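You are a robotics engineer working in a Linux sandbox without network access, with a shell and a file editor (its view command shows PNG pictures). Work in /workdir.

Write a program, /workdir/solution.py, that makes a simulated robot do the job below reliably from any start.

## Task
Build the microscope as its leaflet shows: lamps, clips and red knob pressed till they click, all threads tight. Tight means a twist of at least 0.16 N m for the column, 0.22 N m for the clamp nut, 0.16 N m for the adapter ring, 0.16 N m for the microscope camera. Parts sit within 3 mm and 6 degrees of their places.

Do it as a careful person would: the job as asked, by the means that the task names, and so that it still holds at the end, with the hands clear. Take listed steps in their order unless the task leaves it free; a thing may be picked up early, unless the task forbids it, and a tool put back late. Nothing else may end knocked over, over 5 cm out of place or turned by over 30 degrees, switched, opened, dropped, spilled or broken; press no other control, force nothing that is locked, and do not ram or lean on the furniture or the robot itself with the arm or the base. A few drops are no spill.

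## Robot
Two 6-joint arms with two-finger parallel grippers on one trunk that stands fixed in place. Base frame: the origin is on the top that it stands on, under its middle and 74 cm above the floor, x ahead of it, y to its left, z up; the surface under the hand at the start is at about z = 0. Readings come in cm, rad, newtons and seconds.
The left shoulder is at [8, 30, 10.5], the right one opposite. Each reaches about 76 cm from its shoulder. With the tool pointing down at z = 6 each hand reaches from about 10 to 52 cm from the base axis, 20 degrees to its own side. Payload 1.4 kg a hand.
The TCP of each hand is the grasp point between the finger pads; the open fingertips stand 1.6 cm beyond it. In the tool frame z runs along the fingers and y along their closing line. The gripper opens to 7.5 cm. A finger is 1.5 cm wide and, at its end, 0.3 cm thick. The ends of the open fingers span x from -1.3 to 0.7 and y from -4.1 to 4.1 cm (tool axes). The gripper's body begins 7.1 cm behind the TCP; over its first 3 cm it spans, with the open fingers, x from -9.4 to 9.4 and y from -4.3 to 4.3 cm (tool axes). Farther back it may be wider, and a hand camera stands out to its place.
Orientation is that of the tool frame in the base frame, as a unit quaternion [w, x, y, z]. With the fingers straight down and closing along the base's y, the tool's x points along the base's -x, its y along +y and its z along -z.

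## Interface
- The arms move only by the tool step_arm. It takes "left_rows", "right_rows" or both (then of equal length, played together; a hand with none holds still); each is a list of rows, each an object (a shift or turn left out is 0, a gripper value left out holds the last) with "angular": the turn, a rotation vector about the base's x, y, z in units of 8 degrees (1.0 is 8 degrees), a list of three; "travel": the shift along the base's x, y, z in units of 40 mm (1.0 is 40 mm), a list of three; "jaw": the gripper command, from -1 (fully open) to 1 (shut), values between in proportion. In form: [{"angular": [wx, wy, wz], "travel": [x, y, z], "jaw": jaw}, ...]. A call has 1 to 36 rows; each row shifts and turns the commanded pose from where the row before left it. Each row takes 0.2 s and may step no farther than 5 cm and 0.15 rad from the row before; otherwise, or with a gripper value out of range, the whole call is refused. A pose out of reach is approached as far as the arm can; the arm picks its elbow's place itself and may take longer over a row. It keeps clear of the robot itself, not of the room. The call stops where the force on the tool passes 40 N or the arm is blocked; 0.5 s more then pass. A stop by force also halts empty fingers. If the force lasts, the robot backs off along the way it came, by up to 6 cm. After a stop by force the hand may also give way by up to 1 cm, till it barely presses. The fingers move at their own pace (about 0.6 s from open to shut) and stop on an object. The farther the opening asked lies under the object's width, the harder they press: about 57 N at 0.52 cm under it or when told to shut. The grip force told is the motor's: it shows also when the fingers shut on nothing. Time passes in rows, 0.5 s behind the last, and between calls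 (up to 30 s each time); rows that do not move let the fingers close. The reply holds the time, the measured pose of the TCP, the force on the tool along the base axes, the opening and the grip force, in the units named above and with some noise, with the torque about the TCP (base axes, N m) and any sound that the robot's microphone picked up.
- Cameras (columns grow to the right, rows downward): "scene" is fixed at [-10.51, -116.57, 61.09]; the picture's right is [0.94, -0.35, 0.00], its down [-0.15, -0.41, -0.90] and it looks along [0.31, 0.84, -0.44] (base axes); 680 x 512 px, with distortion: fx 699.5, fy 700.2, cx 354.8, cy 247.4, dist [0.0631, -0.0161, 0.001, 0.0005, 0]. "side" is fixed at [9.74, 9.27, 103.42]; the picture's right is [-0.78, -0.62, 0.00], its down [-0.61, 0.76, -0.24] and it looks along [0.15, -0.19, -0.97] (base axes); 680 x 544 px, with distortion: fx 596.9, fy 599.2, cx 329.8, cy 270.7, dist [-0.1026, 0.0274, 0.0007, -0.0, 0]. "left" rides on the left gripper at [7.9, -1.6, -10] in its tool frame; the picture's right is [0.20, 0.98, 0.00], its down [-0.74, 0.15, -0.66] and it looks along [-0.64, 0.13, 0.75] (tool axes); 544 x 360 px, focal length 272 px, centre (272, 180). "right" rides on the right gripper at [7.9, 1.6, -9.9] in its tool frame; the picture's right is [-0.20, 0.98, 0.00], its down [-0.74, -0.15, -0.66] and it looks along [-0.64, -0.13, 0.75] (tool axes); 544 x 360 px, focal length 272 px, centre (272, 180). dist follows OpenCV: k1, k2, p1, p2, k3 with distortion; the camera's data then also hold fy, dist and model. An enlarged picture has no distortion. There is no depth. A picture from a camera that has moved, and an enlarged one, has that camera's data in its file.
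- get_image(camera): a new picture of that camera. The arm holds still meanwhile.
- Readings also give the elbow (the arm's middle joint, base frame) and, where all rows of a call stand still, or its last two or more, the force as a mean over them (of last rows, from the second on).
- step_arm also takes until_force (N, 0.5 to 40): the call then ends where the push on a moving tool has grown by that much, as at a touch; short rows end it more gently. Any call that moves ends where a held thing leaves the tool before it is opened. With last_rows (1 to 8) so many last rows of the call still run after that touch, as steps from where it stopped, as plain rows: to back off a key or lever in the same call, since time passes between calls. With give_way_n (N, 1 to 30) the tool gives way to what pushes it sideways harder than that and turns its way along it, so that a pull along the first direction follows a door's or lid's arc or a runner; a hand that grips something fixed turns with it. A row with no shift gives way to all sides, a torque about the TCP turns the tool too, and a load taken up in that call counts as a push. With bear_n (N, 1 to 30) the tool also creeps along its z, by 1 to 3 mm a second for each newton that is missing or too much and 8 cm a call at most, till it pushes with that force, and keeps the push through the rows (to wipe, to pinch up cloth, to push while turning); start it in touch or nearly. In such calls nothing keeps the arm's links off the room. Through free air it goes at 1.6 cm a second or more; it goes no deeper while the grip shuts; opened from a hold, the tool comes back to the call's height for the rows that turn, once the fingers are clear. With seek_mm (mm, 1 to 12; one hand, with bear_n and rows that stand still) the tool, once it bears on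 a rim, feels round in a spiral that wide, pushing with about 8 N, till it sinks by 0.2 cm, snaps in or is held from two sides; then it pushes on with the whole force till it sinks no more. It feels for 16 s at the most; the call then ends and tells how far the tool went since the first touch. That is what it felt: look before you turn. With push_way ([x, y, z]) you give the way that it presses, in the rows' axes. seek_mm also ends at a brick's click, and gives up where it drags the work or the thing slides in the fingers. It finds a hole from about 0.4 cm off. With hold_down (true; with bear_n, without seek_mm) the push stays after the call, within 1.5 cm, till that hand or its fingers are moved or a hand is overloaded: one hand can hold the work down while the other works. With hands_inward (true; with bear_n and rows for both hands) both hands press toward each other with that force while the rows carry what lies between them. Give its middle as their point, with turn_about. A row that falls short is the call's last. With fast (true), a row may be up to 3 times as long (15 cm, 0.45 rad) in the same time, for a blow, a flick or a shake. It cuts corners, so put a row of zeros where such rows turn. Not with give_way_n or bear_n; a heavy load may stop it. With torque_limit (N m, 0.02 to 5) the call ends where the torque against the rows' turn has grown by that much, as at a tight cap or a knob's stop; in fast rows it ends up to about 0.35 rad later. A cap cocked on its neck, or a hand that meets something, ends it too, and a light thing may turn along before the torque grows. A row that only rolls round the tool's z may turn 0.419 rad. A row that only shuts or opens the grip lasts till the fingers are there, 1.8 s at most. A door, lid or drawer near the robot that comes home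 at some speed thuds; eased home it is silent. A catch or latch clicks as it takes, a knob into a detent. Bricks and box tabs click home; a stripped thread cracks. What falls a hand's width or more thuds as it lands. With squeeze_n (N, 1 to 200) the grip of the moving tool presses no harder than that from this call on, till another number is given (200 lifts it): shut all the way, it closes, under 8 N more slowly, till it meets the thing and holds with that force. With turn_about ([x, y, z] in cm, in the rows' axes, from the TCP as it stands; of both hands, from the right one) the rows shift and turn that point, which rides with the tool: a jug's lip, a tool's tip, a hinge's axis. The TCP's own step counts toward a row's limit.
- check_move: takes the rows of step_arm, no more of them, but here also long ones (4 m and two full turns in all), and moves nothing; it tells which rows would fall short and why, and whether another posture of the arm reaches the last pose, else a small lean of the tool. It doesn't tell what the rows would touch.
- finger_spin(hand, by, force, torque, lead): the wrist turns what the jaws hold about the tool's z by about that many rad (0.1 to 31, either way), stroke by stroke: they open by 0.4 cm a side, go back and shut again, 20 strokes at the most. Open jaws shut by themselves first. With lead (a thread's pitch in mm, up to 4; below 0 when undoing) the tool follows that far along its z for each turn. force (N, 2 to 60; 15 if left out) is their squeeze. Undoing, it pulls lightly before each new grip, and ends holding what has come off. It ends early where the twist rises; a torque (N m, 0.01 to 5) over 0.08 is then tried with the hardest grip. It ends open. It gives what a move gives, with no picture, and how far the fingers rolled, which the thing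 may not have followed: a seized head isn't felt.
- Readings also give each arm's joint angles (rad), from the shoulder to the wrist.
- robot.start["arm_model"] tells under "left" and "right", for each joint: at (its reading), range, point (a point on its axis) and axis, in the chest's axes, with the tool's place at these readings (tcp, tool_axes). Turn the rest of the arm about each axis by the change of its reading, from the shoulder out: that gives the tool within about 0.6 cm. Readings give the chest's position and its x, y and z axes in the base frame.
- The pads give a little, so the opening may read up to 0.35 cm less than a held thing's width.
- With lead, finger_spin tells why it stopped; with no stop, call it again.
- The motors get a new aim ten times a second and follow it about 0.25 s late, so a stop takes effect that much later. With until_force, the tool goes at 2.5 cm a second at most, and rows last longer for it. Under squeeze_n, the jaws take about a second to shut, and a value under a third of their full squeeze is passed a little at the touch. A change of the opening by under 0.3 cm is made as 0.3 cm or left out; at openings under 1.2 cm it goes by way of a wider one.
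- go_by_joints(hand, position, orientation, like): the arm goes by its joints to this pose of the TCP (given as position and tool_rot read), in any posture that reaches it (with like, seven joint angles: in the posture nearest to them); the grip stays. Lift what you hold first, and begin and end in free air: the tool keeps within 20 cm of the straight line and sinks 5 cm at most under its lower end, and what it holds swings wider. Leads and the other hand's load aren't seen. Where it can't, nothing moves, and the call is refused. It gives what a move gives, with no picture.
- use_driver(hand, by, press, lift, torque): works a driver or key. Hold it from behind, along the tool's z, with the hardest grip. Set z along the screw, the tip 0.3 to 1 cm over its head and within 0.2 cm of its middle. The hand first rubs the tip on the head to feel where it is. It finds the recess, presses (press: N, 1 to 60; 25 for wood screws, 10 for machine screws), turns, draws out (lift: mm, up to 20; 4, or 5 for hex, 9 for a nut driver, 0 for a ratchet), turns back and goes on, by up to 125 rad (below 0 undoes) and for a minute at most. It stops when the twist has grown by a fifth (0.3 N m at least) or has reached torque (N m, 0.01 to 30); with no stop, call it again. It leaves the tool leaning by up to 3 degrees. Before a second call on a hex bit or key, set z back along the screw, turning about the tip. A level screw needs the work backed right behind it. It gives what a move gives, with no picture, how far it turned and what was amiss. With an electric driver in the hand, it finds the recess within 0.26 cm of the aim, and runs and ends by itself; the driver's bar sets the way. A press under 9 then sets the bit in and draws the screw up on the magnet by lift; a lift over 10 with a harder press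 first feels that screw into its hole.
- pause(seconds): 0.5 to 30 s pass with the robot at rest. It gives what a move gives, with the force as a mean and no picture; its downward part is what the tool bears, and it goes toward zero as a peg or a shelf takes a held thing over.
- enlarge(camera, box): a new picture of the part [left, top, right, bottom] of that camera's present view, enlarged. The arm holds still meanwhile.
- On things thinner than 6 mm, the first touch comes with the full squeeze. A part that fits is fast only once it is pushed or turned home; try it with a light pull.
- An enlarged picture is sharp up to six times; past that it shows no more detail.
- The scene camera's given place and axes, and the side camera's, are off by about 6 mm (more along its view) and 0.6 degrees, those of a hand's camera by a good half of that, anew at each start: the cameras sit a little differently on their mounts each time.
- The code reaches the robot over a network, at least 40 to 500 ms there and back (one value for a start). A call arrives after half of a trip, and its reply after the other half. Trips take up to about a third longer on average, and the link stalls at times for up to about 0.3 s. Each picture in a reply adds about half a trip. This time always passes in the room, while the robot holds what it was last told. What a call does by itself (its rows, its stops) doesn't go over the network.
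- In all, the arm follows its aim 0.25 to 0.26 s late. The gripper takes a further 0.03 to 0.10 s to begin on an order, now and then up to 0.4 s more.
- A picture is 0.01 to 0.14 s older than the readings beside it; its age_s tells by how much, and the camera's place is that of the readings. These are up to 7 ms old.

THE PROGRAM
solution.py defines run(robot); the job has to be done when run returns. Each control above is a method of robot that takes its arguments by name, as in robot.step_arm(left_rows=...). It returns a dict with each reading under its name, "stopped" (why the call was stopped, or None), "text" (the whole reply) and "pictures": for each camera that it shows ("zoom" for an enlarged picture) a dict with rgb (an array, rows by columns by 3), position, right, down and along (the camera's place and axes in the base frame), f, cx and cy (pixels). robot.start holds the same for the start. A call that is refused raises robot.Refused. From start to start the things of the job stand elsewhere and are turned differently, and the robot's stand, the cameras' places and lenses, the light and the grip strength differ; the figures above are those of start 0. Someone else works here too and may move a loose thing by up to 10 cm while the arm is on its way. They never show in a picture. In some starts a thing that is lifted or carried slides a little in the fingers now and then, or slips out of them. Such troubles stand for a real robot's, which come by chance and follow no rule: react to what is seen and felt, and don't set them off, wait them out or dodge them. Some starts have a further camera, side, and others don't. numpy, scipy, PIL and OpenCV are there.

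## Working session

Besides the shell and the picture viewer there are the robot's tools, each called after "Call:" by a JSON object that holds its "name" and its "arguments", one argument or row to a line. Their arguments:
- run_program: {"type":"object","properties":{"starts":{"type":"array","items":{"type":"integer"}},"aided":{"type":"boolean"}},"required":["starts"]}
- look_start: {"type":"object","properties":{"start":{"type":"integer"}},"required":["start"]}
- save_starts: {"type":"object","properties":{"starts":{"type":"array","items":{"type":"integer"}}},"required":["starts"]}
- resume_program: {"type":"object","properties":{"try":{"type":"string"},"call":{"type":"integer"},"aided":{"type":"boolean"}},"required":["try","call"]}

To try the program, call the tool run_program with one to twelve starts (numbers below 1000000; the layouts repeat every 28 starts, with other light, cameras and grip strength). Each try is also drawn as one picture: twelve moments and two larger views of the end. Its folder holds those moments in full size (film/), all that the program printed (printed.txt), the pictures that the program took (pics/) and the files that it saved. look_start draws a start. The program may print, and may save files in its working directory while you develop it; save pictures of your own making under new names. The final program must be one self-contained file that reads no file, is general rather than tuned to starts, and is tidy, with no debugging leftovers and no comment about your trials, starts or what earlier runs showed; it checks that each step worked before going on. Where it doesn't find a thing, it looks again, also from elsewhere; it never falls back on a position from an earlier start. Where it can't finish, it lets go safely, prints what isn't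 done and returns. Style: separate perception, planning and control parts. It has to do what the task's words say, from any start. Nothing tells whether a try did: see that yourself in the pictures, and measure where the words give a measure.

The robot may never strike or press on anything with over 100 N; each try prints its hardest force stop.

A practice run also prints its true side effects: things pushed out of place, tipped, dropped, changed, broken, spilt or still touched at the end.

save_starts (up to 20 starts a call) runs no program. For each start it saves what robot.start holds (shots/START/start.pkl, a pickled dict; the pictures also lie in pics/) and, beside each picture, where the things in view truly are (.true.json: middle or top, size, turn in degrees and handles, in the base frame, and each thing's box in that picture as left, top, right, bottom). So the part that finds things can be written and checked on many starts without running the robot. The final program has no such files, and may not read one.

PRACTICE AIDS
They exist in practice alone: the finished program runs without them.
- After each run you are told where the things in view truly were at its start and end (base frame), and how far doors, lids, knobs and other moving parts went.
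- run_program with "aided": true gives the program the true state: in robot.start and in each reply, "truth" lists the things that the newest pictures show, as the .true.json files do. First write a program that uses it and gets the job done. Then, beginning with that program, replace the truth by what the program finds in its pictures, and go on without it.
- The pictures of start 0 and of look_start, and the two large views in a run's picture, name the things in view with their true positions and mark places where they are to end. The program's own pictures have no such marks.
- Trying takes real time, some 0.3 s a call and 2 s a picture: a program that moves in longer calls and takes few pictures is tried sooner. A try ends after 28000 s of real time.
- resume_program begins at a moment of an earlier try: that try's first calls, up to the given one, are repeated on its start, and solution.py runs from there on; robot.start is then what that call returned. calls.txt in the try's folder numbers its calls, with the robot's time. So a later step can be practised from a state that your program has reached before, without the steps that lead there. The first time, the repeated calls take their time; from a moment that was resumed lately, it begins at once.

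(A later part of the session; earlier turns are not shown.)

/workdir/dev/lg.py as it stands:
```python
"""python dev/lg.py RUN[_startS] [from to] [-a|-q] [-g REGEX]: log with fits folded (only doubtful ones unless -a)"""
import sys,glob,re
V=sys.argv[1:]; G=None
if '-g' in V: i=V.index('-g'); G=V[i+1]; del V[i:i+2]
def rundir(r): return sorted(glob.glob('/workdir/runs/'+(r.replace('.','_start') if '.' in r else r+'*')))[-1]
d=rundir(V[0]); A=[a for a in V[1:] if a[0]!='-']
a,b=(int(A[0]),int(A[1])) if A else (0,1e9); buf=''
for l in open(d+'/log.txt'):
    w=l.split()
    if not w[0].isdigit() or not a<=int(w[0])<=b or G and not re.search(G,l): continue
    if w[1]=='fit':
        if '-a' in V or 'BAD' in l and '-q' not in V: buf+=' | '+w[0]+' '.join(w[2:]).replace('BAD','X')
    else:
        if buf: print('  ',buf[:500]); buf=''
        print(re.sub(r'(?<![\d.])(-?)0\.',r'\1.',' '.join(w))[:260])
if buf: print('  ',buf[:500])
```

```bash
cd /workdir && wc -c src/*.py && cat src/h_grasp.py
```

```text
  6402 src/a_geometry.py
 11923 src/b_solids.py
 10211 src/c_kit.py
 11103 src/d_sight.py
  8522 src/e_belief.py
 13467 src/f_find.py
 11760 src/g_plan.py
 23036 src/h_grasp.py
  7787 src/i_control.py
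 12210 src/j_crew.py
 18764 src/k_job.py
  9734 src/l_screw.py
  9750 src/m_build.py
154669 total
from g_plan import *

# =====================================================================================
# Planning, part 2: where each part belongs, and how to hold it on its way there.
# =====================================================================================

PAD = np.array([(x, 0, z) for x in np.arange(-2.5, 0.6, 0.1) for z in np.arange(-0.8, 1.45, 0.1)
                if x > -0.57 - 0.86 * (1.44 - z)])
LEANS = np.arange(-84, 91, 7) * DEG


class Grip:
    """Two opposite faces of a part: their distance, the heights they span, and the fingertips' height.

    Flat faces are met with the hand heading along them; round ones (along is None) from any side.
    A spare grip serves to move the part about or to steady it, but not to put it home.  All is told in a frame that
    is the part's own one turned by some angle about x."""

    leans, slack = LEANS, 1.3

    def __init__(self, width, span, tip, at=(0, 0), along=None, leeway=0, cost=0.0, spare=False, tipped=0):
        self.width, self.span, self.tip, self.at, self.cost, self.spare = width, span, tip, at, cost, spare
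        self.frame = pose(turn=rot(EX * tipped * DEG))
        self.middle = apply(self.frame, (*at, tip + 0.5))
        self.opening, self.ajar = min(width + self.slack, OPEN), min(width + 0.9, OPEN)
        self.round_about = self.opening if along is None else OPEN
        self.headings = DEG * (np.arange(0, 360, 12) if along is None else
                               np.add.outer((along, along + 180), np.arange(-leeway, leeway + 1, 12)).ravel())

    def tool(self, heading, lean):
        """The tool's pose in the part's frame."""
        turn = tool_turn(heading, lean)
        pad = PAD @ turn.T
        height = pad[:, 2] - pad[:, 2].min() + self.tip
        middle = pad[(height >= self.span[0]) & (height <= self.span[1])].mean(0)
        return self.frame @ pose((*(self.at - middle[:2]), self.tip - pad[:, 2].min()), turn)


class Pinch(Grip):
    """A spare grip on a narrow flange, from the side and with the fingers' straight edges."""

    leans, slack = np.array([83, 88]) * DEG, 2.4

    def tool(self, heading, lean):
        turn = tool_turn(heading, lean)
        return pose(EZ * self.tip - turn @ (0.58, 0, 0.4), turn)


class Thread:
    """The twist (N m) that makes it tight, a squeeze (N) that slips well above that, and what turns along with it."""

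    def __init__(self, tight, squeeze, drags=None):
        self.tight, self.squeeze, self.drags = tight, squeeze, drags


class Part:
    """joint tells how the part is joined to its host, and seat is its pose on that.

    Heights over the seat: depth is where it first meets the host, and rest where it stops before it is pressed or
    screwed; from slide it may go the rest of the way by itself.  The first lead of its way down is a loose fit.
    lift is how far it has to rise out of its holder, and play how far its yaw may be off (None: any yaw will do).
    sag is how it tilts (degrees about x and y) as long as it isn't clamped."""

    def __init__(self, joint, host, seat, depth, grips, rest=0.0, slide=0.0, lead=0.0, lift=0.0, play=None, weight=0.0,
                 sag=(0, 0), thread=None):
        self.thread = thread
        self.joint, self.host, self.seat, self.depth, self.grips = joint, host, upright(*seat), depth, grips
        self.rest, self.slide, self.lead, self.lift, self.weight = rest, slide, lead, lift, weight
        self.any_yaw, self.play = play is None, np.inf if play is None else play * DEG
        self.sag = pose(EZ * 2.6 * np.hypot(*sag) * DEG, rot(np.r_[sag, 0] * DEG))


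def on_stud(z, grips, joint="loose", **options):
    return Part(joint, "base", (*COLUMN_AT, z), 22.56 - z, grips, **options)


def on_shaft(z, grips, **options):
    return on_stud(z, grips, lead=1.7, **options)


def far_ring(width, height, tip):
    return Grip(width, (0, height), tip, (0, -ARM_LENGTH), cost=0.5, spare=True)


PARTS = {
    "knob": Part("click", "base", (*KNOB_AT, 2.28), 1.04, [Grip(2.22, (0, 1.55), 0.4)], rest=0.24),
    "plate": Part("loose", "base", (*STAGE_AT, 2.0), 0.5, [Grip(5.98, (0, 0.56), -0.1), Grip(5.98, (0, 0.56), 0.25, cost=2)],
                  slide=0.5, lift=0.3),
    **{f"clip {i + 1}": Part("click", "base", (*at, 2.87), 0.7, [Grip(1.14, (0.2, 1.15), 0.42, along=90, leeway=48)],
                             rest=0.1, lift=0.7, play=3) for i, at in enumerate(CLIPS_AT)},
    **{f"lamp {i + 1}": Part("click", "base", (*at, 3.19), 1.0, [Grip(1.5, (0, 2.3), 0.95)], rest=0.2, lift=1.0, play=3)
       for i, at in enumerate(LAMPS_AT)},
    "column": Part("thread", "base", (*COLUMN_AT, 2.58), 1.47,
                   [Grip(2.0, (5, 18), z, cost=0.01 * z) for z in (7, 10, 13, 15.5)], rest=0.6, lift=2.0, weight=3.5,
                   thread=Thread(0.16, 50)),
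    "collar": on_shaft(7.57, [Grip(3.56, (0, 1.18), 0.25)], slide=11),
    "lamp bracket": on_shaft(8.77, [Grip(3.4, (0, 1.96), 0.25), far_ring(6.6, 0.95, 0.25)], slide=10, play=0.8,
                             sag=(1.3, 0)),
    "spacer": on_shaft(10.77, [Grip(3.0, (0, 4.47), z) for z in (1.2, 2.6)], slide=8),
    "ring light": Part("loose", "lamp bracket", (0, -ARM_LENGTH, 0.28), 0.67, [Grip(5.6, (0, 2.19), 0.95)]),
    "focus arm": on_shaft(15.27, [Grip(3.6, (0, 3.96), z) for z in (0.8, 2.0)] + [far_ring(5.2, 2.96, 0.8)],
                          slide=3, play=0.8, weight=2.0, sag=(1.2, 0)),
    "screen bracket": on_shaft(19.27, [Grip(3.4, (0, 1.56), 0.25)]
                               + [Grip(2.3, (0, 1.76), 0.25, (x, 0), 0, spare=True) for x in (7, 9.5, 12)]
                               + [Grip(1.76, (-1.15, 1.15), -1.1, (x, 0.88), 0, spare=True, tipped=90) for x in (11, 13.5)],
                               play=0.8, sag=(0, 6.5)),
    "washer": on_stud(20.87, [Grip(3.0, (0, 0.28), -0.3)], slide=0.9, lift=0.5, sag=(0, 6.5)),
    "nut": on_stud(21.17, [Grip(3.6, (0.8, 2.1), 0.5)], "thread", rest=0.75, thread=Thread(0.22, 40, "screen bracket")),
    "lens": Part("loose", "focus arm", (0, -ARM_LENGTH, -3.01), 5.97,
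                 [Grip(3.42, (6.5, 8.89), 6.75), Pinch(4.4, (5.97, 6.48), 6.2, spare=True)], weight=2.0),
    "adapter": Part("thread", "lens", (0, 0, 8.89), 0.57, [Grip(3.6, (0, 1.78), 0.25)], rest=0.25, thread=Thread(0.16, 20)),
    "camera": Part("thread", "adapter", (0, 0, 1.78), 0.57,
                   [Grip(4.8, (1.05, 3.95), z, along=a) for a in (0, 90) for z in (1.2, 2.0, 2.8)], rest=0.25,
                   thread=Thread(0.16, 22, "lens")),
    "monitor": Part("loose", "screen bracket", (9.47, 0, 0.66), 1.1,
                    [Grip(1.4, (0, 7.15), z, (x, 0), 0, cost=0.05 * abs(x))
                     for x in (-4.3, -2, 2, 4.3) for z in (2.5, 3.5, 4.5, 5.4)], lift=1.5, play=3, weight=1.5),
}


def seat_of(belief, name, z=0.0, yaw=0.0):
    return belief.place(PARTS[name].host) @ PARTS[name].seat @ upright(0, 0, z, yaw)


def least_clearance(room, tools, body, limit=1.0):
    """The least clearance over some tool poses; -1 if one is out of reach."""
    postures = [room.reach(tool) for tool in tools]
    if any(q is None for q in postures):
        return -1.0
    least = limit
    for q in postures:
        least = min(least, room.clearance(q, body, limit))
        if least < 0:
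            break
    return least


def way_out(room, tool, body, length=4.5):
    """The pose at the end of the freest straight way out from a tool pose, or None."""
    here, back = least_clearance(room, [tool], body), -tool[:3, 2]
    best, most = None, 0.0
    for far in (length, 0.6 * length, 1.6 * length):
        for way in (back, EZ, unit(back + EZ), unit(back * (1, 1, 0)), unit(back * (1, 1, 0.3))):
            tools = [shifted(tool, s * way) for s in np.linspace(0, far, 2 + int(far / 0.8))[1:]]
            end = least_clearance(room, tools[-1:], body, 1.6) if way.any() else -1
            if end > most + 0.1 and least_clearance(room, tools, body) > min(here - 0.08, 0.35):
                best, most = tools[-1], end
        if most > 1.2:
            break
    return best if most > 0.5 else None


class Putting:
    """How a held part is brought home: its yaw on the seat, how far it slides by itself, and a cost."""

    def __init__(self, room, name, grip, hold, yaw):
        part, self.yaw, self.cost = PARTS[name], yaw, np.inf
        self.tool = seat_of(room.belief, name, 0, yaw) @ hold
        shut, ajar = (hand_body(room.hand, round(min(grip.width + more, OPEN), 1)) for more in (0, 0.9))
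        clear = least_clearance(room, [shifted(self.tool, EZ * (part.depth + 1.0))], shut)
        heights = np.linspace(part.depth, 0, 2 + int(part.depth / 0.8)) if part.slide > 1 else (part.depth, part.slide)
        self.slide = np.inf
        for height in heights if clear > 0.15 else ():
            here = least_clearance(room, [shifted(self.tool, EZ * height)], ajar)
            if here < (0.5 if height > part.slide > 1 or self.slide <= part.slide else 0.03):
                break
            self.slide, clear = height, min(clear, here)
        if self.slide <= part.slide:
            room_left = min(joint_room(room.reach(shifted(self.tool, EZ * z))) for z in (self.slide, part.depth + 1.0))
            self.cost = (tight_cost(clear) + 0.15 * self.slide + 4 * max(0, 0.2 - room_left)
                         + press_cost(room, part, self.tool))


def tight_cost(clearance):
    return 0.25 / (clearance + 0.1)


def press_cost(room, part, tool):
    """A press is firmest where it leaves the soft wrist unloaded."""
    q = room.reach(tool) if part.joint == "click" else None
    return 0.0 if q is None else 8 * np.linalg.norm(weight_torques(room.hand, q)[3:])


def puttings(room, name, grip, hold):
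    """The ways to put a part home that is held so (the tool's pose in its frame), the best first."""
    yaws = [] if grip.spare else np.arange(0, 360, 12) * DEG if PARTS[name].any_yaw else [0.0]
    return sorted([p for p in (Putting(room, name, grip, hold, yaw) for yaw in yaws) if p.cost < np.inf],
                  key=lambda p: p.cost)


class Taking:
    """One way for a hand to hold a part."""

    def __init__(self, hand, grip, heading, lean):
        self.hand, self.grip, self.heading, self.lean = hand, grip, heading, lean
        self.hold, self.body = grip.tool(heading, lean), hand_body(hand, round(grip.opening, 1))

    def cost_at(self, room, place, lift):
        """The cost of taking the part at a place and lifting it; infinite where that can't be done."""
        tool = place @ self.hold
        low, high = room.reach(tool), room.reach(shifted(tool, EZ * lift))
        clear = -1 if low is None or high is None else room.clearance(low, self.body, 0.6)
        if clear < 0.1:
            return np.inf
        return (tight_cost(clear) + self.grip.cost + 0.5 * abs(self.lean - 20 * DEG) + 4 * max(0, 0.2 - joint_room(high))
                + 0.1 * np.abs(low[4:] - (np.pi / 2, 0)).sum() + 0.07 * max(0, -SIDE[self.hand] * tool[1, 3] - 12))


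@lru_cache(4)
def all_takings(name):
    """The holds in which the open hand is clear of the part itself."""
    takings = [Taking(hand, grip, heading, lean)
               for hand in SIDE for grip in PARTS[name].grips for lean in grip.leans for heading in grip.headings]
    return [t for t in takings if shape_of(name).distance(inv(t.hold), t.body.points, 0.5) > 0.3]


def ranked(pairs):
    """The (cost, choice) pairs that are possible, the cheapest first."""
    return sorted([pair for pair in pairs if pair[0] < np.inf], key=lambda pair: pair[0])


class Planner:
    """Chooses how to get one part from where it is to its seat; shunned are (hand, tool pose) pairs that have failed."""

    def __init__(self, belief, name, shunned=()):
        self.belief, self.name, self.part, self.onward, self.shunned = belief, name, PARTS[name], {}, shunned
        self.rooms = {hand: Room(belief, hand, other_arm=False) for hand in SIDE}
        self.without = {hand: Room(belief, hand, [name, *belief.riders(name)], other_arm=False) for hand in SIDE}

    def onward_cost(self, taking):
        key = taking.hand, taking.grip, taking.lean, self.part.any_yaw or taking.heading
        if key not in self.onward:
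            ways = puttings(self.without[taking.hand], self.name, taking.grip, taking.hold)
            self.onward[key] = ways[0].cost if ways else np.inf
        return self.onward[key]

    def pickings(self, lift):
        place = self.belief.place(self.name)
        found = ranked((t.cost_at(self.rooms[t.hand], place, lift), t) for t in all_takings(self.name))
        return ranked((cost + self.drawback(t, place @ t.hold), t) for cost, t in found)

    def drawback(self, taking, tool):
        """The cost of taking a part unseen, or much as in an attempt that did not come off."""
        eye = apply(tool, CAMERA_MOUNT[taking.hand][:3, 3] - 2 * EZ)
        return (2.0 * self.without[taking.hand].hides(eye, tool[:3, 3])
                + sum(2.5 * max(0, 1 - gap(tool, old)[1] / 0.8) for hand, old in self.shunned if hand == taking.hand))

    def direct(self):
        """Holds that serve from where the part lies all the way to its seat."""
        return ranked((cost + self.onward_cost(t), t) for cost, t in self.pickings(self.part.lift + 1.5))

    def first_holds(self, spots):
        """The holds to start with, those that need no change of hold first."""
        yield from self.direct()[:25]
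        for cost, way in self.detours(self.pickings(self.part.lift + 1.5), spots)[:25]:
            yield cost, way.first

    def in_place(self):
        """Holds for setting right a part that is on its host already."""
        seat = seat_of(self.belief, self.name, 0, self.part.any_yaw * yaw_of(self.belief.local[self.name]))
        return ranked((cost + t.cost_at(self.without[t.hand], seat, 0) - 0.12 * np.hypot(*t.grip.at)
                       + press_cost(self.without[t.hand], self.part, seat @ t.hold), t) for cost, t in self.pickings(0))

    def finals(self, most, lowest=-np.inf):
        """Some good holds for putting the part home, in which no point of the hand is below a height on the part."""
        takings = [t for t in all_takings(self.name) if apply(t.hold, t.body.points)[:, 2].min() > lowest]
        return some_of(ranked((self.onward_cost(t), t) for t in takings), most)

    def best_at(self, choices, place, lift):
        return ranked((cost + t.cost_at(self.without[t.hand], place, lift), t) for cost, t in choices)

    def partners(self, first, finals):
        return [(cost, t) for cost, t in finals if t.hand != first.hand and hands_apart(first, t) > 2.4]

    def by_table(self, firsts, seconds, spots):
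        """Ways to set the part aside with one of the first holds, so that it can be taken with one of the second."""
        firsts, found = some_of(firsts, 40), []
        skin, tree = shape_of(self.name).skin(1.0), self.without["left"].trees[0][0]
        for spot in spots if seconds else ():
            for yaw in np.arange(0, 360, 30) * DEG:
                place = upright(*spot, 0, yaw)
                if tree.query(apply(place, skin), distance_upper_bound=4)[0].min() > 3:
                    down = self.best_at(firsts, place, 3)
                    up = self.best_at(seconds, place, 3) if down else []
                    found += [(down[0][0] + up[0][0] + 2 / len(up), Detour(down[0][1], place))] if up else []
            if len(found) > 25:
                break
        return found

    def resting_places(self, taking, spots):
        return ranked(self.by_table([(0.0, taking)], [(0.0, taking)], spots))

    def by_hand(self, firsts):
        """Ways to pass the part from one of the first holds to the other hand."""
        finals, found = self.finals(12), []
        partners = {first: self.partners(first, finals) for _, first in firsts}
        firsts = [(cost, first) for cost, first in firsts if partners[first]]
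        for _ in range(2000 if firsts else 0):
            place = upright(*RANDOM.uniform((16, -32, 6, 0), (42, 26, 18, 2 * np.pi)))
            place = place @ pose(turn=rot(EY * RANDOM.uniform(-0.6, 0.6)))
            for cost, first in self.best_at([firsts[i] for i in RANDOM.permutation(len(firsts))[:6]], place, 1)[:1]:
                for more, final in self.best_at(partners[first], place, 1)[:1]:
                    postures = {t.hand: joints_for(t.hand, place @ t.hold) for t in (first, final)}
                    bodies = {t.hand: t.body.holding(shape_of(self.name), inv(t.hold)) for t in (first, final)}
                    if min(arms_apart(self.belief, postures),
                           *[self.without[hand].clearance(postures[hand], bodies[hand]) for hand in SIDE]) > 2.0:
                        found.append((cost + more + 0.3 * tilt_of(place), Detour(first, place, final)))
            if len(found) > 25:
                break
        return found

    def detours(self, firsts, spots):
        """Ways to get from one of the first holds to a final one, if need be by table and then from hand to hand."""
        found = self.by_table(firsts, self.finals(90, 0.13), spots) + self.by_hand(firsts)
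        if not found:
            finals = self.finals(6)
            givers = [(0.0, t) for t in all_takings(self.name) if abs(t.lean - 0.2) < 0.5 and self.partners(t, finals)]
            found = self.by_table(firsts, [givers[i] for i in thinned(len(givers), 90)], spots)
        return ranked(found)


class Detour:
    """A change of hold: the first hold brings the part to a place, on the table or within the taker's reach."""

    def __init__(self, first, place, taker=None):
        self.first, self.place, self.taker = first, place, taker


def some_of(choices, most):
    """A sample of the better choices."""
    return [choices[i] for i in thinned(min(len(choices), 5 * most), most)]


def hands_apart(first, second):
    points = apply(inv(first.hold) @ second.hold, second.body.points)
    opening = round(first.grip.opening, 1)
    return min(shape.distance(np.eye(4), points, 5.0)
               for shape in (fingers_shape(opening), palm_shape(opening), camera_shape(first.hand)))


def arms_apart(belief, postures, openings=None):
    left, right = (belief.arm_things(hand, postures[hand], openings and openings[hand]) for hand in SIDE)
    points = np.vstack([apply(place, shape.skin(1.3)) for shape, place in left])
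    return min(shape.distance(place, points, 5.0) for shape, place in right)


class Turning:
    """The longest stroke that a hand can make round a seated part: its first heading and its length."""

    def __init__(self, room, name, grip, lean):
        self.belief, self.name, self.hand, self.grip, self.lean = room.belief, name, room.hand, grip, lean
        self.body, self.whole = hand_body(room.hand, round(grip.round_about, 1)), self
        self.first, angles = 0.0, np.arange(0, 360, 6) * DEG
        free = [room.reach(tool, 0.1) is not None and room.reach(shifted(tool, EZ), 0.07) is not None
                and least_clearance(room, [tool], self.body) > 0.5 for tool in map(self.tool, angles)]
        start, count = longest_run(free * 2)
        self.length = min(count - 1, 24) * 6 * DEG
        self.first = self.heading((start + (count - 1) / 2) * 6 * DEG - self.length / 2)

    @property
    def cost(self):
        return self.grip.cost + 0.5 * abs(self.lean - 30 * DEG) - self.length

    @property
    def is_useful(self):
        """A square part can be gripped afresh only a quarter turn back."""
        return self.length > (29 if is_round(self.name) else 95) * DEG

    def heading(self, angle):
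        return self.first - angle

    def tool(self, angle, height=0.0):
        """The tool's pose at an angle along the stroke."""
        return seat_of(self.belief, self.name, height) @ self.grip.tool(self.heading(angle), self.lean)

    def arc(self, start, end, height=0.0):
        return [self.tool(angle, height) for angle in np.linspace(start, end, 2 + int(abs(end - start) / (7.9 * DEG)))]

    def beside(self, helper, opening):
        """The longest part of the stroke that keeps clear of the other arm; a square part is kept hold of meanwhile."""
        angles, part, other = np.arange(0, self.length + 0.01, 12 * DEG), copy(self), OTHER[self.hand]
        own, margin = (self.grip.round_about, 2.4) if is_round(self.name) else (self.grip.width, 1.75)
        free = [arms_apart(self.belief, {self.hand: joints_for(self.hand, self.tool(angle)), other: helper},
                           {self.hand: own, other: opening}) > margin for angle in angles]
        if not all(free):
            start, count = longest_run(free)
            part.first, part.length = self.heading(angles[start]), (count - 1) * 12 * DEG
        return part


def longest_run(flags):
    """Where the longest run of true flags begins, and its length."""
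    runs = [[*flags, False].index(False, i) - i for i in range(len(flags))]
    return int(np.argmax(runs)), max(runs)


def turnings(belief, name):
    """The ways to turn a part on its thread, the best first."""
    found = []
    for hand in SIDE:
        room = Room(belief, hand, [name], other_arm=False)
        for grip in {grip.tip: grip for grip in PARTS[name].grips}.values():
            for lean in grip.leans[grip.leans > 0]:
                skin = hand_body(hand, round(grip.round_about, 1)).points
                if all(shape_of(name).distance(upright(0, 0, 0, yaw), apply(grip.tool(0, lean), skin), 1.0) > 0.3
                       for yaw in (0, np.pi / 4)):
                    found.append(Turning(room, name, grip, lean))
    return sorted([turning for turning in found if turning.is_useful], key=lambda turning: turning.cost)


def steadied_turnings(belief, name):
    """Ways to turn a part, each with a hold of the other hand on what would turn along."""
    held, found = PARTS[name].thread.drags, []
    holds, ways = Planner(belief, held).in_place(), turnings(belief, name)
    for hand in SIDE:
        best = sorted([way for way in ways if way.hand == hand], key=lambda way: -way.grip.tip)[:4]
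        for cost, taking in some_of([(cost, t) for cost, t in holds if t.hand != hand and t.grip.spare], 50):
            helper = joints_for(taking.hand, belief.place(held) @ taking.hold)
            parts = [way.beside(helper, taking.grip.ajar) for way in best]
            found += [(part.cost + 0.3 * cost, (part, taking)) for part in parts if part.length > 29 * DEG]
    return ranked(found)


def anchorings(belief, planner):
    """Holds of the right hand on the screen bracket that leave the left one room at the focus arm."""
    def postures(name, hand):
        return [(cost, t, joints_for(hand, belief.place(name) @ t.hold))
                for cost, t in planner(name).in_place() if t.hand == hand and t.grip.spare]

    rings = postures("focus arm", "left")[:3]
    return [(cost, t) for cost, t, q in postures("screen bracket", "right")[:40]
            if any(arms_apart(belief, {"left": ring, "right": q}, dict(left=OPEN, right=t.grip.width)) > 3.5 for _, _, ring in rings)]
```

```bash
cd /workdir && cat src/g_plan.py; cat t14.py; python dev/lg.py 046.15 165 187 | cut -c1-200
```

```text
from f_find import *

# =====================================================================================
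# Planning, part 1: clearance, paths and viewpoints.  Joints and poses are the true ones.
# =====================================================================================

JOINT_LEVER = np.array([42.0, 42.0, 34.0, 22.0, 18.0, 10.0])
JOINT_MARGIN = 0.05
RANDOM = np.random.default_rng(0)


class Trouble(Exception):
    """A step that did not come off."""


class NoWay(Trouble):
    """A move that can't be planned."""


@lru_cache(1)
def keep_out():
    """Points that fence off the robot's mast, the leaflets at the back and the bench to the left."""
    up, along = np.mgrid[0:30:0.9, -34:60:0.9].reshape(2, -1)
    leaflets = np.c_[np.where(along < 34, 51.0, 47.0) + 0.6 * up, along, up][(along < 15) | (along > 34)]
    others = Shape(box((13, 60), (37, 62), (0, 3.5), BLACK), box((50.5, 60), (14, 37), (0, 5), BLACK), *MAST.solids)
    return np.vstack([leaflets, others.skin(0.9)])


class Body:
    """Balls that stand for a hand and what it holds, bunched for a quick first test."""

    def __init__(self, points, radii):
        self.points, self.radii = points, np.broadcast_to(radii, len(points))
        self.bunch = np.unique(np.floor(points / 4), axis=0, return_inverse=True)[1].ravel()
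        members = [self.bunch == i for i in range(self.bunch.max() + 1)]
        self.middles = np.array([points[m].mean(0) for m in members])
        self.reaches = np.array([(np.linalg.norm(points[m] - middle, axis=1) + self.radii[m]).max()
                                 for m, middle in zip(members, self.middles)])

    def holding(self, shape, place):
        skin = apply(place, shape.skin(0.5))
        return Body(np.vstack([self.points, skin]), np.r_[self.radii, np.full(len(skin), 0.05)])


@lru_cache(64)
def hand_body(hand, opening):
    fingers = fingers_shape(opening)
    tips, roots = fingers.skin(0.4), fingers.skin(0.9)
    groups = [(tips[tips[:, 2] > -1.0], 0.03), (roots[roots[:, 2] <= -1.0], 0.15),
              (palm_shape(opening).skin(1.3), 0.3), (camera_shape(hand).skin(1.0), 0.2)]
    return Body(np.vstack([p for p, _ in groups]), np.concatenate([np.full(len(p), r) for p, r in groups]))


def segment_distance(points, a, b):
    s = np.clip((points - a) @ (b - a) / ((b - a) @ (b - a)), 0, 1)
    return np.linalg.norm(points - a - s[:, None] * (b - a), axis=1)


class Room:
    """All that one arm has to keep clear of; on its ways it also keeps above some level."""

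    def __init__(self, belief, hand, leave_out=(), extra=(), other_arm=True, swept=(), apart=1.5, level=0.0):
        self.belief, self.hand, self.level = belief, hand, level
        things = belief.things([*leave_out, *belief.held(hand)])
        points = [keep_out(), *[apply(place, shape.skin(0.3 if shape.reach < 11 else 0.4)) for shape, place in things],
                  *[apply(place, shape.skin(0.9)) for shape, place in extra]]
        self.trees = [(cKDTree(np.vstack(points), balanced_tree=False, compact_nodes=False), 0.0)]
        if other_arm:
            points = [apply(place, shape.skin(1.3)) for shape, place in [*belief.arm_things(OTHER[hand]), *swept]]
            self.trees.append((cKDTree(np.vstack(points), balanced_tree=False, compact_nodes=False), apart))

    def body(self, opening=None):
        """The hand as it is now, with what it holds."""
        belief = self.belief
        body = hand_body(self.hand, round(belief.opening[self.hand] if opening is None else opening, 1))
        for name in belief.held(self.hand):
            body = body.holding(shape_of(name), inv(belief.place(self.hand)) @ belief.place(name))
        return body

    def reach(self, tool, margin=JOINT_MARGIN):
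        """Joints for a tool pose, or None where the arm doesn't get there with some joint travel to spare."""
        q = joints_for(self.hand, tool)
        if joint_room(q) < 0 or joint_room(self.belief.errors[self.hand].read_joints(q)) < margin:
            return None
        return q

    def clearance(self, q, body, limit=3.0):
        tool, joints = skeleton(self.hand, q)
        middles, points = apply(tool, body.middles), apply(tool, body.points)
        own = np.minimum(segment_distance(middles, joints[0], joints[1]) - 4.6,
                         segment_distance(middles, joints[1], joints[2]) - 3.8) - 0.6 * body.reaches
        links = np.vstack([np.linspace(joints[1], joints[2], 8)[2:], np.linspace(joints[2], joints[3], 9)[1:],
                           np.linspace(joints[4], joints[5], 3)])
        lens = apply(tool, camera_stalk(self.hand)[1:])
        least = min(limit, own.min(), segment_distance(lens, joints[2], joints[3])[0] - 4.6,
                    segment_distance(lens, joints[0], joints[1])[0] - 6.6,
                    (points[:, 2] - body.radii).min() + 0.15, links[:, 2].min() - LINK_RADIUS)
        for tree, apart in self.trees:
            def distances(spots, radii):
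                return tree.query(spots, distance_upper_bound=max(least + apart, 0) + np.max(radii))[0] - radii - apart

            near = (distances(middles, body.reaches) < least)[body.bunch]
            least = min(least, distances(links, LINK_RADIUS).min())
            if near.any():
                least = min(least, distances(points[near], body.radii[near]).min())
        return least

    def headroom(self, q, body):
        return apply(chain(self.hand, q)[0], body.points)[:, 2].min() - self.level if self.level else 99.0

    def hides(self, eye, spot):
        """Whether something stands between an eye and the surroundings of a spot."""
        return self.trees[0][0].query(np.linspace(eye, spot + 3 * unit(eye - spot), 12), distance_upper_bound=1)[0].min() < 0.9

    def sweep(self, a, b, body):
        """How far any point of the hand goes, about, between two postures."""
        corners = body.middles[thinned(len(body.middles), 12)]
        tracks = np.array([apply(chain(self.hand, q)[0], corners) for q in np.linspace(a, b, 3)])
        return np.linalg.norm(np.diff(tracks, axis=0), axis=2).sum(0).max() * 1.1 + 1e-3

    def path(self, start, goal, body, rounds=3):
        """Postures from start to goal between which the arm can go straight by its joints."""
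        for wanted, count in ((2.2, 120), (1.6, 250), (1.0, 500))[:rounds]:
            route = Route(self, body, start, goal, wanted).search(count)
            if route:
                return route
        raise NoWay(f"no free path for the {self.hand} arm")


class Route:
    """A search from both ends for a way that keeps a wanted clearance, less only where the ends force it to."""

    def __init__(self, room, body, start, goal, wanted):
        self.room, self.body, self.start, self.goal, self.wanted = room, body, start, goal, wanted
        self.ends = [(q, room.clearance(q, body) - 0.15, room.headroom(q, body) - 1.0) for q in (start, goal)]

    def spare(self, q):
        need = min(self.wanted, *[clear + 0.08 * effort(q, end) for end, clear, _ in self.ends])
        height = min(self.wanted, *[head + 0.1 * self.wanted * effort(q, end) for end, _, head in self.ends])
        return min(self.room.clearance(q, self.body, self.wanted + 2.5) - need, self.room.headroom(q, self.body) - height)

    def advance(self, a, b):
        """b if the arm gets there from a, or else a posture on the way there."""
        length, s, safe = self.room.sweep(a, b, self.body), 0.0, 0.0
        while s < 1:
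            spare = self.spare(a + s * (b - a))
            if spare < 0:
                return a + 0.7 * safe * (b - a)
            s, safe = s + (spare + 0.25 * self.wanted) / length, s
        return b

    def waypoints(self, count):
        """Postures to route through: the ends raised or drawn back, and random ones round the direct way."""
        tools = [chain(self.room.hand, q)[0] for q in (self.start, self.goal)]
        found = [self.room.reach(shifted(tool, far * (-tool[:3, 2] if back else EZ)))
                 for far in (2.5, 6) for back in (False, True) for tool in tools]
        for _ in range(count):
            s, wide = np.clip(RANDOM.uniform(-0.3, 1.3), 0, 1), RANDOM.uniform(0.1, 1.3)
            aside = wide * RANDOM.normal((0, -0.25, -0.1, -0.1, 0, 0), (0.2, 0.3, 0.3, 0.3, 0.25, 0.3))
            found.append(np.clip(self.start + s * (self.goal - self.start) + aside, JOINT_LOW + 0.12, JOINT_HIGH - 0.12))
        return (q for q in found if joint_room(q) > 0 and knuckle_out(self.room.hand, q) > 7 and self.spare(q) > 0.2)

    def search(self, count):
        if self.advance(self.start, self.goal) is self.goal:
            return [self.start, self.goal]
        trees = [[self.start]], [[self.goal]]
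        for target in self.waypoints(count):
            branches = []
            for tree in trees:
                branch = min(tree, key=lambda way: effort(way[-1], target))
                branches.append(branch + [self.advance(branch[-1], target)])
                if effort(*branches[-1][-2:]) > 1:
                    tree.append(branches[-1])
            if all(branch[-1] is target for branch in branches):
                return self.shortened(branches[0] + branches[1][-2::-1])
        return None

    def shortened(self, way):
        for _ in range(12):
            i = 0
            while i < len(way) - 2:
                j = next(j for j in range(len(way) - 1, i, -1) if j == i + 1 or self.advance(way[i], way[j]) is way[j])
                way, i = way[:i + 1] + way[j:], i + 1
            if len(way) > 2:
                k = RANDOM.integers(1, len(way) - 1)
                nearer = way[k] + 0.3 * (way[k - 1] + RANDOM.uniform() * (way[k + 1] - way[k - 1]) - way[k])
                if self.advance(way[k - 1], nearer) is nearer and self.advance(nearer, way[k + 1]) is way[k + 1]:
                    way = way[:k] + [nearer] + way[k + 1:]
        return way


def knuckle_out(hand, q):
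    _, joints, axes = chain(hand, q)
    return (joints[4] - joints[0]) @ np.cross(axes[1], EZ)


def effort(a, b):
    return np.linalg.norm((a - b) * JOINT_LEVER)


def viewpoints(room, points, distance, dislike, things=()):
    """Unlike postures from which a hand's camera sees some points, the best first.

    dislike rates the directions from the points to the eye."""
    belief, hand, target = room.belief, room.hand, np.mean(points, axis=0)
    now, mount, body = belief.errors[hand].true_joints(), belief.local[hand + " eye"], room.body()
    options = []
    for heading in np.arange(0, 360, 15) * DEG:
        for lean in np.arange(-50, 71, 10) * DEG:
            turn = tool_turn(heading, lean)
            for column in (0, -0.55, 0.55):
                ray = unit((column, -0.3, 1))
                way = -turn @ mount[:3, :3] @ ray
                rating = dislike(way)
                for far in (0.85, 1, 1.2, 1.5, 1.9) if rating < 9 else ():
                    q = joints_for(hand, pose(target - turn @ apply(mount, ray * far * distance), turn))
                    if joint_room(q) > 0.12:
                        options.append((rating + 2 * abs(far - 1) + abs(column) + effort(q, now) / 60, q))
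    ready, given = [], []
    for cost, q in sorted(options, key=lambda option: option[0]) + [(np.inf, None)]:
        while ready and ready[0][0] <= cost:
            best = ready.pop(0)[1]
            if all(effort(best, old) > 22 for old in given):
                given.append(best)
                yield best
        if q is not None and knuckle_out(hand, q) > 8 and min(room.clearance(q, body), room.headroom(q, body)) > 2.0:
            hidden = 1 - share_seen(apply(chain(hand, q)[0], mount[:3, 3]), np.array(points), things)
            ready = sorted(ready + [(cost + 4 * hidden, q)], key=lambda option: option[0])
import sys,glob; sys.path.insert(0,'dev')
from devrun import *
from fake import Fake
def offline(run,tag='crash'):
    d=sorted(glob.glob('/workdir/runs/'+(run.replace('.','_start') if '.' in run else run+'*')))[-1]; S=pickle.load(open(f'{d}/state_{tag}.pkl','rb'))
    S['belief'].lost=getattr(S['belief'],'lost',set()); S['attrs'].setdefault('sought',{})
    b=Builder(Fake(0)); b.belief=b.eyes.belief=S['belief']
    for k,v in S['attrs'].items(): setattr(b,k,v)
    for h,a in b.arms.items(): a.belief=b.belief; a.error=b.belief.errors[h]
    return b,b.belief
if __name__=='__main__':
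    b,B=offline('026'); l=b.load; room=b.room('left'); body=room.body()
    place=upright(16,2,0,-60*DEG); q=joints_for('left',shifted(place@l.hold,3*EZ)); q0=b.arms['left'].joints
    print(q0,q,room.clearance(q0,body),room.clearance(q,body),b.room('left',other_arm=False).clearance(q,body), b.arms['right'].tool[:3,3],knuckle_out('left',q))
    for s in np.linspace(0,1,11): print('%.1f'%room.clearance(q0+s*(q-q0),body),end=' ')
    print([(n,B.place(n)[:3,3].round()) for n in B.names() if B.parent[n] is None])
    t=time.time()
    try: print(len(room.path(q0,q,body)))
    except NoWay: print('no')
    print(time.time()-t)
165 nudged [ .03 -.09 .11 .25 .31 .1 ] [.21 .11 3.3 ]
167 squaring [ . -.05 .15 .32 .36 .24]
168 push 10 [ .23 -.41 7.29] [ .05 -.12 .07 .39 .52 .26] False None
169 push 15 [-.44 -.38 11.66] [ .04 -.14 -.07 .27 .49 .26] True None
173 let go [ .06 -.02 .07 .53 .41 .22]
175 END clip 2 [ .03 .02 -.04 .52 1.77 .98]
175 SAVED clip 2 wall 494 cpu 59
175 TROUBLE no way to take the lamp 1
175 SAVED trouble175 wall 495 cpu 60
179 TROUBLE no way to take the lamp 1
179 SAVED trouble179 wall 508 cpu 62
183 TROUBLE no way to take the lamp 1
183 SAVED trouble183 wall 514 cpu 63
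187 TROUBLE no way to take the lamp 1
187 SAVED trouble187 wall 521 cpu 65
187 SAVED crash wall 521 cpu 65
```

```bash
cd /workdir && cat src/k_job.py
```

```text
from j_crew import *

# =====================================================================================
# The job, part 1: taking a part and bringing it home.
# =====================================================================================


class Load:
    """A part in a hand.  yaw is how it is to stand on its seat, and slide the height at which it is let go."""

    def __init__(self, belief, name, taking):
        self.belief, self.name, self.part = belief, name, PARTS[name]
        self.planned, self.hand, self.grip = taking, taking.hand, taking.grip
        self.yaw = self.slide = 0.0
        self.clicks_before = np.inf

    @property
    def hold(self):
        return inv(self.belief.place(self.name)) @ self.belief.place(self.hand)

    def taking(self):
        """The hold as it has turned out."""
        taking = copy(self.planned)
        taking.hold = self.hold
        return taking

    def seat(self, z=0.0):
        return seat_of(self.belief, self.name, z, self.yaw)

    def tool(self, z=0.0):
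        return self.seat(z) @ self.hold

    def miss(self):
        return untwist(inv(self.seat()) @ self.belief.place(self.name))

    def pin(self):
        """An arm that is held by its far end may turn in the fingers, but its sleeve stays on the column."""
        self.belief.loosen(self.name, spread(0.02, 0.5, self.grip.middle))
        self.belief.fuse(self.name, self.part.host, self.part.seat @ upright(0, 0, 0, self.yaw + self.miss()[5]),
                         np.diag([400.0, 400, 100, 0, 0, 0]))

    def swung(self, z):
        """The tool pose that gives the part a height and its yaw, and leaves the rest to what guides it."""
        miss, tool = self.miss(), self.belief.place(self.hand)
        return shifted(turned(tool, -EZ * miss[5], self.belief.place(self.name)[:3, 3]), EZ * (z - miss[2]))


class Handler(Crew):
    def __init__(self, robot, belief=None):
        super().__init__(robot, belief)
        self.load, self.steadied, self.clicked, self.screwed, self.clamped = None, None, set(), set(), False
        self.holds_used = {name: [] for name in PARTS}

    def planner(self, name):
        return Planner(self.belief, name, self.holds_used[name])

    # ---------------------------------------------------------------- taking

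    def hover(self, name, choices):
        """Bring an open hand near a part for the best hold that can be come at; tells the hold and the way back."""
        for _, taking in choices:
            hand, tool = taking.hand, self.belief.place(name) @ taking.hold
            above = way_out(self.room(hand, other_arm=not self.may_move(OTHER[hand])), tool, taking.body)
            if above is not None:
                self.holds_used[name].append((hand, tool))
                self.arms[hand].open(taking.grip.opening)
                self.go(hand, self.arms[hand].posture(above), [tool])
                log("TAKE", name, hand, taking.lean / DEG, taking.heading / DEG, taking.grip.tip, taking.grip.at)
                return taking, above[:3, 3] - tool[:3, 3]
        raise NoWay(f"no way to take the {name}")

    def close_on(self, name, choices, squeeze=200):
        """Shut a hand on a part where it is."""
        belief = self.belief
        taking, back = self.hover(name, choices)
        arm, root = self.arms[taking.hand], belief.root(name)
        if root not in SIDE:
            belief.loosen(root, in_plane(belief.place(root), 0.2, 1.0))
        if belief.parent[name] in (None, "tray"):
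            belief.loosen(name, in_plane(belief.place(name), 0.15, 4 * shows_yaw(name)))
        self.eyes.measure_all(self.eyes.picture(arm.hand))
        seen = self.inspect(arm.hand, name, points_of(name, belief.place(name)))
        if not seen and not self.confirm(name, OTHER[arm.hand]):
            raise Missing(name)
        arm.line(shifted(belief.place(name) @ taking.hold, 0.5 * back))
        self.inspect(arm.hand, name, points_of(name, belief.place(name)))
        arm.settle(belief.place(name) @ taking.hold, 0.12)
        log("at grasp", untwist(inv(belief.place(name) @ taking.hold) @ arm.tool) * SHOW)
        self.shut_on(name, taking, squeeze)
        return taking

    def shut_on(self, name, taking, squeeze):
        arm = self.arms[taking.hand]
        width = arm.shut(squeeze)
        log("width", width, taking.grip.width)
        if abs(width + 0.1 - taking.grip.width) > 0.37:
            arm.open(taking.grip.opening)
            raise Trouble(f"the {name} is not between the fingers as it should be")

    def grasp(self, name, choices):
        belief, taking = self.belief, self.close_on(name, choices)
        fingers, grip = taking.hand + " fingers", taking.grip
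        local = inv(belief.place(fingers)) @ belief.place(name)
        middle = apply(local, grip.middle)
        doubt = spread(0.12, (2.5, 2.5, 5 * shows_yaw(name)), grip.middle)
        belief.put(name, shifted(local, -EY * middle[1]), doubt, fingers)
        self.load = Load(belief, name, taking)
        return self.load

    def pick_up(self, name, choices):
        load = self.grasp(name, choices)
        arm = self.arms[load.hand]
        arm.weight = load.part.weight
        arm.line(shifted(arm.tool, EZ * (load.part.lift + 2.0)), step=0.6)
        seen = self.inspect(arm.hand, name, points_of(name, self.belief.place(name)))
        log("in hand", seen, untwist(load.planned.hold @ self.belief.local[name]) * SHOW, "force", arm.force)

    def open_up(self, load, local, doubt, parent):
        """Let go of a part, which then is expected at some place on a parent, and draw the hand away."""
        arm, was = self.arms[load.hand], (shape_of(load.name), self.belief.place(load.name))
        arm.relax()
        arm.open(load.grip.ajar)
        self.belief.put(load.name, local, doubt, parent)
        self.load, self.swept = None, []
        self.withdraw(load.hand, [was])

    # ---------------------------------------------------------------- changing the hold

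    def put_aside(self, load, place):
        arm, name = self.arms[load.hand], load.name
        self.go(load.hand, arm.posture(shifted(place @ load.hold, 3 * EZ)), [place @ load.hold])
        self.remeasure(load, points_of(name, place), [load.hand])
        arm.settle(shifted(place @ load.hold, 0.6 * EZ), 0.2)
        arm.line(shifted(place @ load.hold, -0.3 * EZ), step=0.3, rest=1)
        there = self.belief.place(name)
        log("aside", untwist(inv(place) @ there) * SHOW)
        there = upright(*there[:2, 3], 0, yaw_of(there))
        self.open_up(load, there, in_plane(there, 0.4, 4), None)
        if not self.confirm(name, load.hand):
            raise Missing(name)

    def hand_over(self, load, place, taker):
        giver = self.arms[load.hand]
        self.go(load.hand, giver.posture(place @ load.hold))
        self.remeasure(load, points_of(load.name, place), [load.hand])
        self.grasp(load.name, [(0, taker)])
        self.arms[taker.hand].weight, giver.weight = load.part.weight, 0.0
        giver.open(load.grip.opening)
        self.withdraw(load.hand)
        self.park(load.hand)

    def fetch(self, name):
        """Get a part into a hold in which it can be put home; tells how to put it."""
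        for _ in range(5):
            planner, load = self.planner(name), self.load
            if load is None:
                self.pick_up(name, planner.first_holds(self.free_spots(name)))
                continue
            ways = puttings(planner.without[load.hand], name, load.grip, load.hold)
            if ways:
                return ways[0]
            spots = self.free_spots(name)
            for _, way in (planner.detours([(0.0, load.taking())], spots) or planner.detours([(0.0, load.planned)], spots)
                           or planner.resting_places(load.planned, spots))[:1]:
                log("DETOUR", way.place[:3, 3], yaw_of(way.place) / DEG, way.taker and way.taker.lean / DEG)
                if way.taker:
                    self.hand_over(load, way.place, way.taker)
                else:
                    self.put_aside(load, way.place)
        raise NoWay(f"no hold in which the {name} can be put home")

    # ---------------------------------------------------------------- bringing home

    def remeasure(self, load, points, hands=None, tried=None):
        """Measure afresh how a part sits in the hand after it was carried, with both cameras if need be."""
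        belief, name = self.belief, load.name
        belief.loosen(name, spread(0.1, 2.0, load.grip.middle))
        belief.loosen("base", in_plane(belief.place("base"), 0.1, 0.4))
        points = np.vstack([points, points_of(name, belief.place(name))])
        seen, self.eyes.seen, self.eyes.missed = [], set(), set()
        for hand in hands or (load.hand, OTHER[load.hand]):
            if hand == load.hand:
                self.eyes.measure_all(self.eyes.picture(hand))
            else:
                self.watch(hand, name, points, tried)
            seen.append(self.inspect(hand, name, points))
            log("remeasured", hand, int(seen[-1]), load.miss() * SHOW)
        if not any(seen):
            raise Missing(name)
        if not hands and "base" in self.eyes.missed - self.eyes.seen and not self.confirm("base", OTHER[load.hand]):
            raise Missing("base")

    def check(self, load):
        """Measure a held part against what it goes onto."""
        points = np.vstack([points_of(load.name, self.belief.place(load.name)), load.seat(load.miss()[2] - 1.5)[:3, 3]])
        if not any([self.inspect(hand, load.name, points) for hand in SIDE]):
            self.remeasure(load, points)

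    def bring(self, load, putting):
        arm, part = self.arms[load.hand], load.part
        load.yaw, load.slide = putting.yaw, putting.slide
        stops = [load.tool(z) for z in np.linspace(part.depth + 1.2, load.slide, 4)]
        self.go(load.hand, arm.posture(stops[0]), stops[1:])
        self.keep_free(load.hand, stops + [shifted(stops[-1], -5 * EZ)] * (part.joint == "click"))
        self.remeasure(load, points_of(load.name, load.seat(part.depth - part.lead)))

    def align(self, load, height):
        arm = self.arms[load.hand]
        arm.line(load.tool(height), step=0.7)
        for _ in range(3):
            self.check(load)
            for _ in range(3):
                if np.hypot(*load.miss()[:2]) > 0.08 or np.linalg.norm(load.miss()[3:]) > 0.8 * DEG:
                    arm.correct(load.tool(height))
            log("aligned", load.miss() * SHOW)
            if np.hypot(*load.miss()[:2]) < 0.12:
                break

    def sink(self, load, height, enough, step, shake=0.3):
        """Lower a held part to a height, and shake it gently if it stops short of enough."""
        arm = self.arms[load.hand]
        arm.line(load.tool(height), step=step)
        log("lowered", height, load.miss() * SHOW, arm.force)
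        if load.miss()[2] > enough:
            arm.line(load.tool(height), push=3, rest=2)
            log("nudged", load.miss() * SHOW, arm.force)
        if load.miss()[2] > enough:
            arm.wiggle(load.tool(load.miss()[2] - 0.3), shake, 3)
            log("wiggled", load.miss() * SHOW, arm.force)
        return load.miss()[2] <= enough

    def enter(self, load, end):
        """Start a held part into its fit, which it is to follow down to some height."""
        arm, part = self.arms[load.hand], load.part
        gate = part.depth - part.lead
        if part.lead:
            arm.settle(load.tool(part.depth + 0.45), 0.2)
        tried = []
        for shake in (0.3, 0.45, 0.6):
            self.align(load, gate + 0.45)
            if self.sink(load, max(end, gate - 0.9), max(end + 0.2, gate - 0.5), 0.25, shake):
                return
            arm.line(load.tool(gate + 0.8), step=0.5)
            self.remeasure(load, points_of(load.name, load.seat(gate)), tried=tried)
        raise Trouble(f"the {load.name} doesn't go in")

    def slide_down(self, load, end):
        start = load.miss()[2]
        for height in np.linspace(start, end, 2 + int(abs(start - end) / 2))[1:]:
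            if not self.sink(load, height, height + 0.35, 0.5):
                break

    def square_up(self, load):
        """Turn a part that is guided by its fit to its yaw."""
        arm, height = self.arms[load.hand], min(load.miss()[2], load.slide)
        for _ in range(4):
            if self.clamped and load.name in ARMS:
                load.pin()
            self.check(load)
            askew = abs(load.miss()[5])
            log("squaring", load.miss() * SHOW)
            if askew < 0.5 * load.part.play:
                break
            arm.relax()
            arm.settle(load.swung(height), 0.15, 4, 0.3 * load.part.play)
            self.allow_creep(askew / DEG * (load.name in ARMS))

    def has_clicked(self, load):
        if self.arms[load.hand].clicks > load.clicks_before:
            self.clicked.add(load.name)
        return load.name in self.clicked

    def press(self, load):
        """Push harder and harder until the part clicks, or the arm bends too much for the push to be straight."""
        arm = self.arms[load.hand]
        q, start, last = arm.posture(load.swung(load.miss()[2])), load.miss(), 0
        for push in (10, 15, 20, 24, 28, 31, 34, 37):
            stopped, last = arm.bear(q, last, push), push
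            log("push", push, arm.force, load.miss() * SHOW, self.has_clicked(load), stopped)
            if stopped or self.has_clicked(load) or np.hypot(*(load.miss() - start)[:2]) > 0.6:
                break
        arm.send([arm.aim_for(q)], step=1.0, rest=2)
        self.has_clicked(load)

    def set_home(self, load):
        """Take a part that is in its fit the rest of the way, and let it go."""
        part = load.part
        if part.joint == "loose" and load.miss()[2] > load.slide + 0.15:
            self.slide_down(load, load.slide)
        if not part.any_yaw:
            self.square_up(load)
        if part.joint == "click" and not self.has_clicked(load):
            self.press(load)
        miss = load.miss()
        self.open_up(load, *self.landing(load))
        log("let go", miss * SHOW)
        self.examine(load.name, miss[2])

    def landing(self, load):
        """Where a part in its fit comes to rest once it is free, with what doubt, and on what."""
        part = load.part
        rest = self.rest_of(load.name) @ upright(0, 0, part.rest * (part.joint == "thread"), load.yaw + load.miss()[5])
        return rest, spread((0.1, 0.1, 0.25), (1.5, 1.5, 3 * shows_yaw(load.name))), part.host

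    def deliver(self, load, putting):
        self.bring(load, putting)
        load.clicks_before = self.arms[load.hand].clicks
        self.enter(load, load.slide if load.part.joint == "loose" else load.part.rest - 0.1)
        self.set_home(load)

    # ---------------------------------------------------------------- holding the work

    def holds_in_place(self, name):
        """Holds on a seated part by a free hand, well away from the other one if that can't make room."""
        place = self.belief.place(name)
        for cost, taking in self.planner(name).in_place()[:80]:
            hand, other = taking.hand, OTHER[taking.hand]
            if self.may_move(hand) and (self.may_move(other) or arms_apart(
                    self.belief, {hand: joints_for(hand, place @ taking.hold), other: None}) > 3):
                yield cost, taking

    def take_in_place(self, name, choices, yaw=0.0):
        """Take hold of a part on its host, on which it is to have some yaw."""
        load = self.grasp(name, choices)
        load.yaw = load.miss()[5] if load.part.any_yaw else yaw
        load.clicks_before = self.arms[load.hand].clicks
        self.keep_free(load.hand, [self.arms[load.hand].tool, load.tool()])
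        self.remeasure(load, points_of(name, load.seat()))
        return load

    def steady(self, choices):
        """Take hold of the screen bracket, and keep it level and true."""
        load = self.take_in_place("screen bracket", choices)
        self.load, self.steadied, self.swept = None, load, []
        if not self.clamped:
            self.arms[load.hand].settle(load.tool(), 0.1)
        self.square_up(load)
        self.belief.put("washer", PARTS["washer"].seat, spread(0.06, 1), "base")

    def let_be(self):
        load, self.steadied = self.steadied, None
        if load is not None:
            self.set_down_in_place(load)

    def set_down_in_place(self, load):
        local = load.part.seat @ upright(0, 0, 0, load.yaw + load.miss()[5])
        self.open_up(load, local, spread((0.1, 0.1, 0.15), (2, 2.5, 1.5 * shows_yaw(load.name))), load.part.host)

    # ---------------------------------------------------------------- looking at the work

    def rest_of(self, name):
        return PARTS[name].seat if self.clamped else PARTS[name].seat @ PARTS[name].sag

    def miss_of(self, name):
        """How far a part on its host is from its seat."""
        local = inv(self.rest_of(name)) @ self.belief.local[name]
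        return untwist(local @ upright(0, 0, 0, -yaw_of(local) * PARTS[name].any_yaw))

    def allow_creep(self, degrees):
        for name in ARMS:
            if self.belief.parent[name] == "base":
                self.belief.loosen(name, spread(0, np.array([0.25, 0.25, 1]) * degrees))

    def yaw_on_base(self, name):
        """The yaw of a part that looks the same after half a turn."""
        return wrap(yaw_of(inv(self.belief.place("base")) @ self.belief.place(name)), np.pi)

    def examine(self, name, let_go_at=0.0):
        """Measure a part on its host; it may have stuck anywhere up to the height at which it was let go."""
        belief, tried = self.belief, []
        local, doubt, host = belief.local[name], belief.doubt(name, belief.parent[name]), belief.parent[name]
        guesses = [local @ upright(0, 0, z) for z in (0, *np.arange(let_go_at, 0.9, -1.2))]
        points = np.vstack([points_of(name, belief.place(host) @ guess) for guess in guesses[:2]])
        for attempt in range(4):
            hands = [hand for hand in SIDE if self.sees(hand, name, points) > 0.3]
            if attempt or not hands:
                hands = sorted(SIDE, key=lambda hand: -SIDE[hand] * points[0, 1])[attempt % 2:][:1]
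                self.watch(hands[0], name, points, tried, 0.55)
            views = [self.survey_site(hand, name, points) for hand in hands]
            for guess in guesses:
                belief.put(name, guess, doubt, host)
                if any([self.eyes.measure(view, name, 0.62).sound for view in views]) and self.miss_of(name)[2] > -0.35:
                    log("END", name, self.miss_of(name) * SHOW)
                    return
        raise Missing(name)
```

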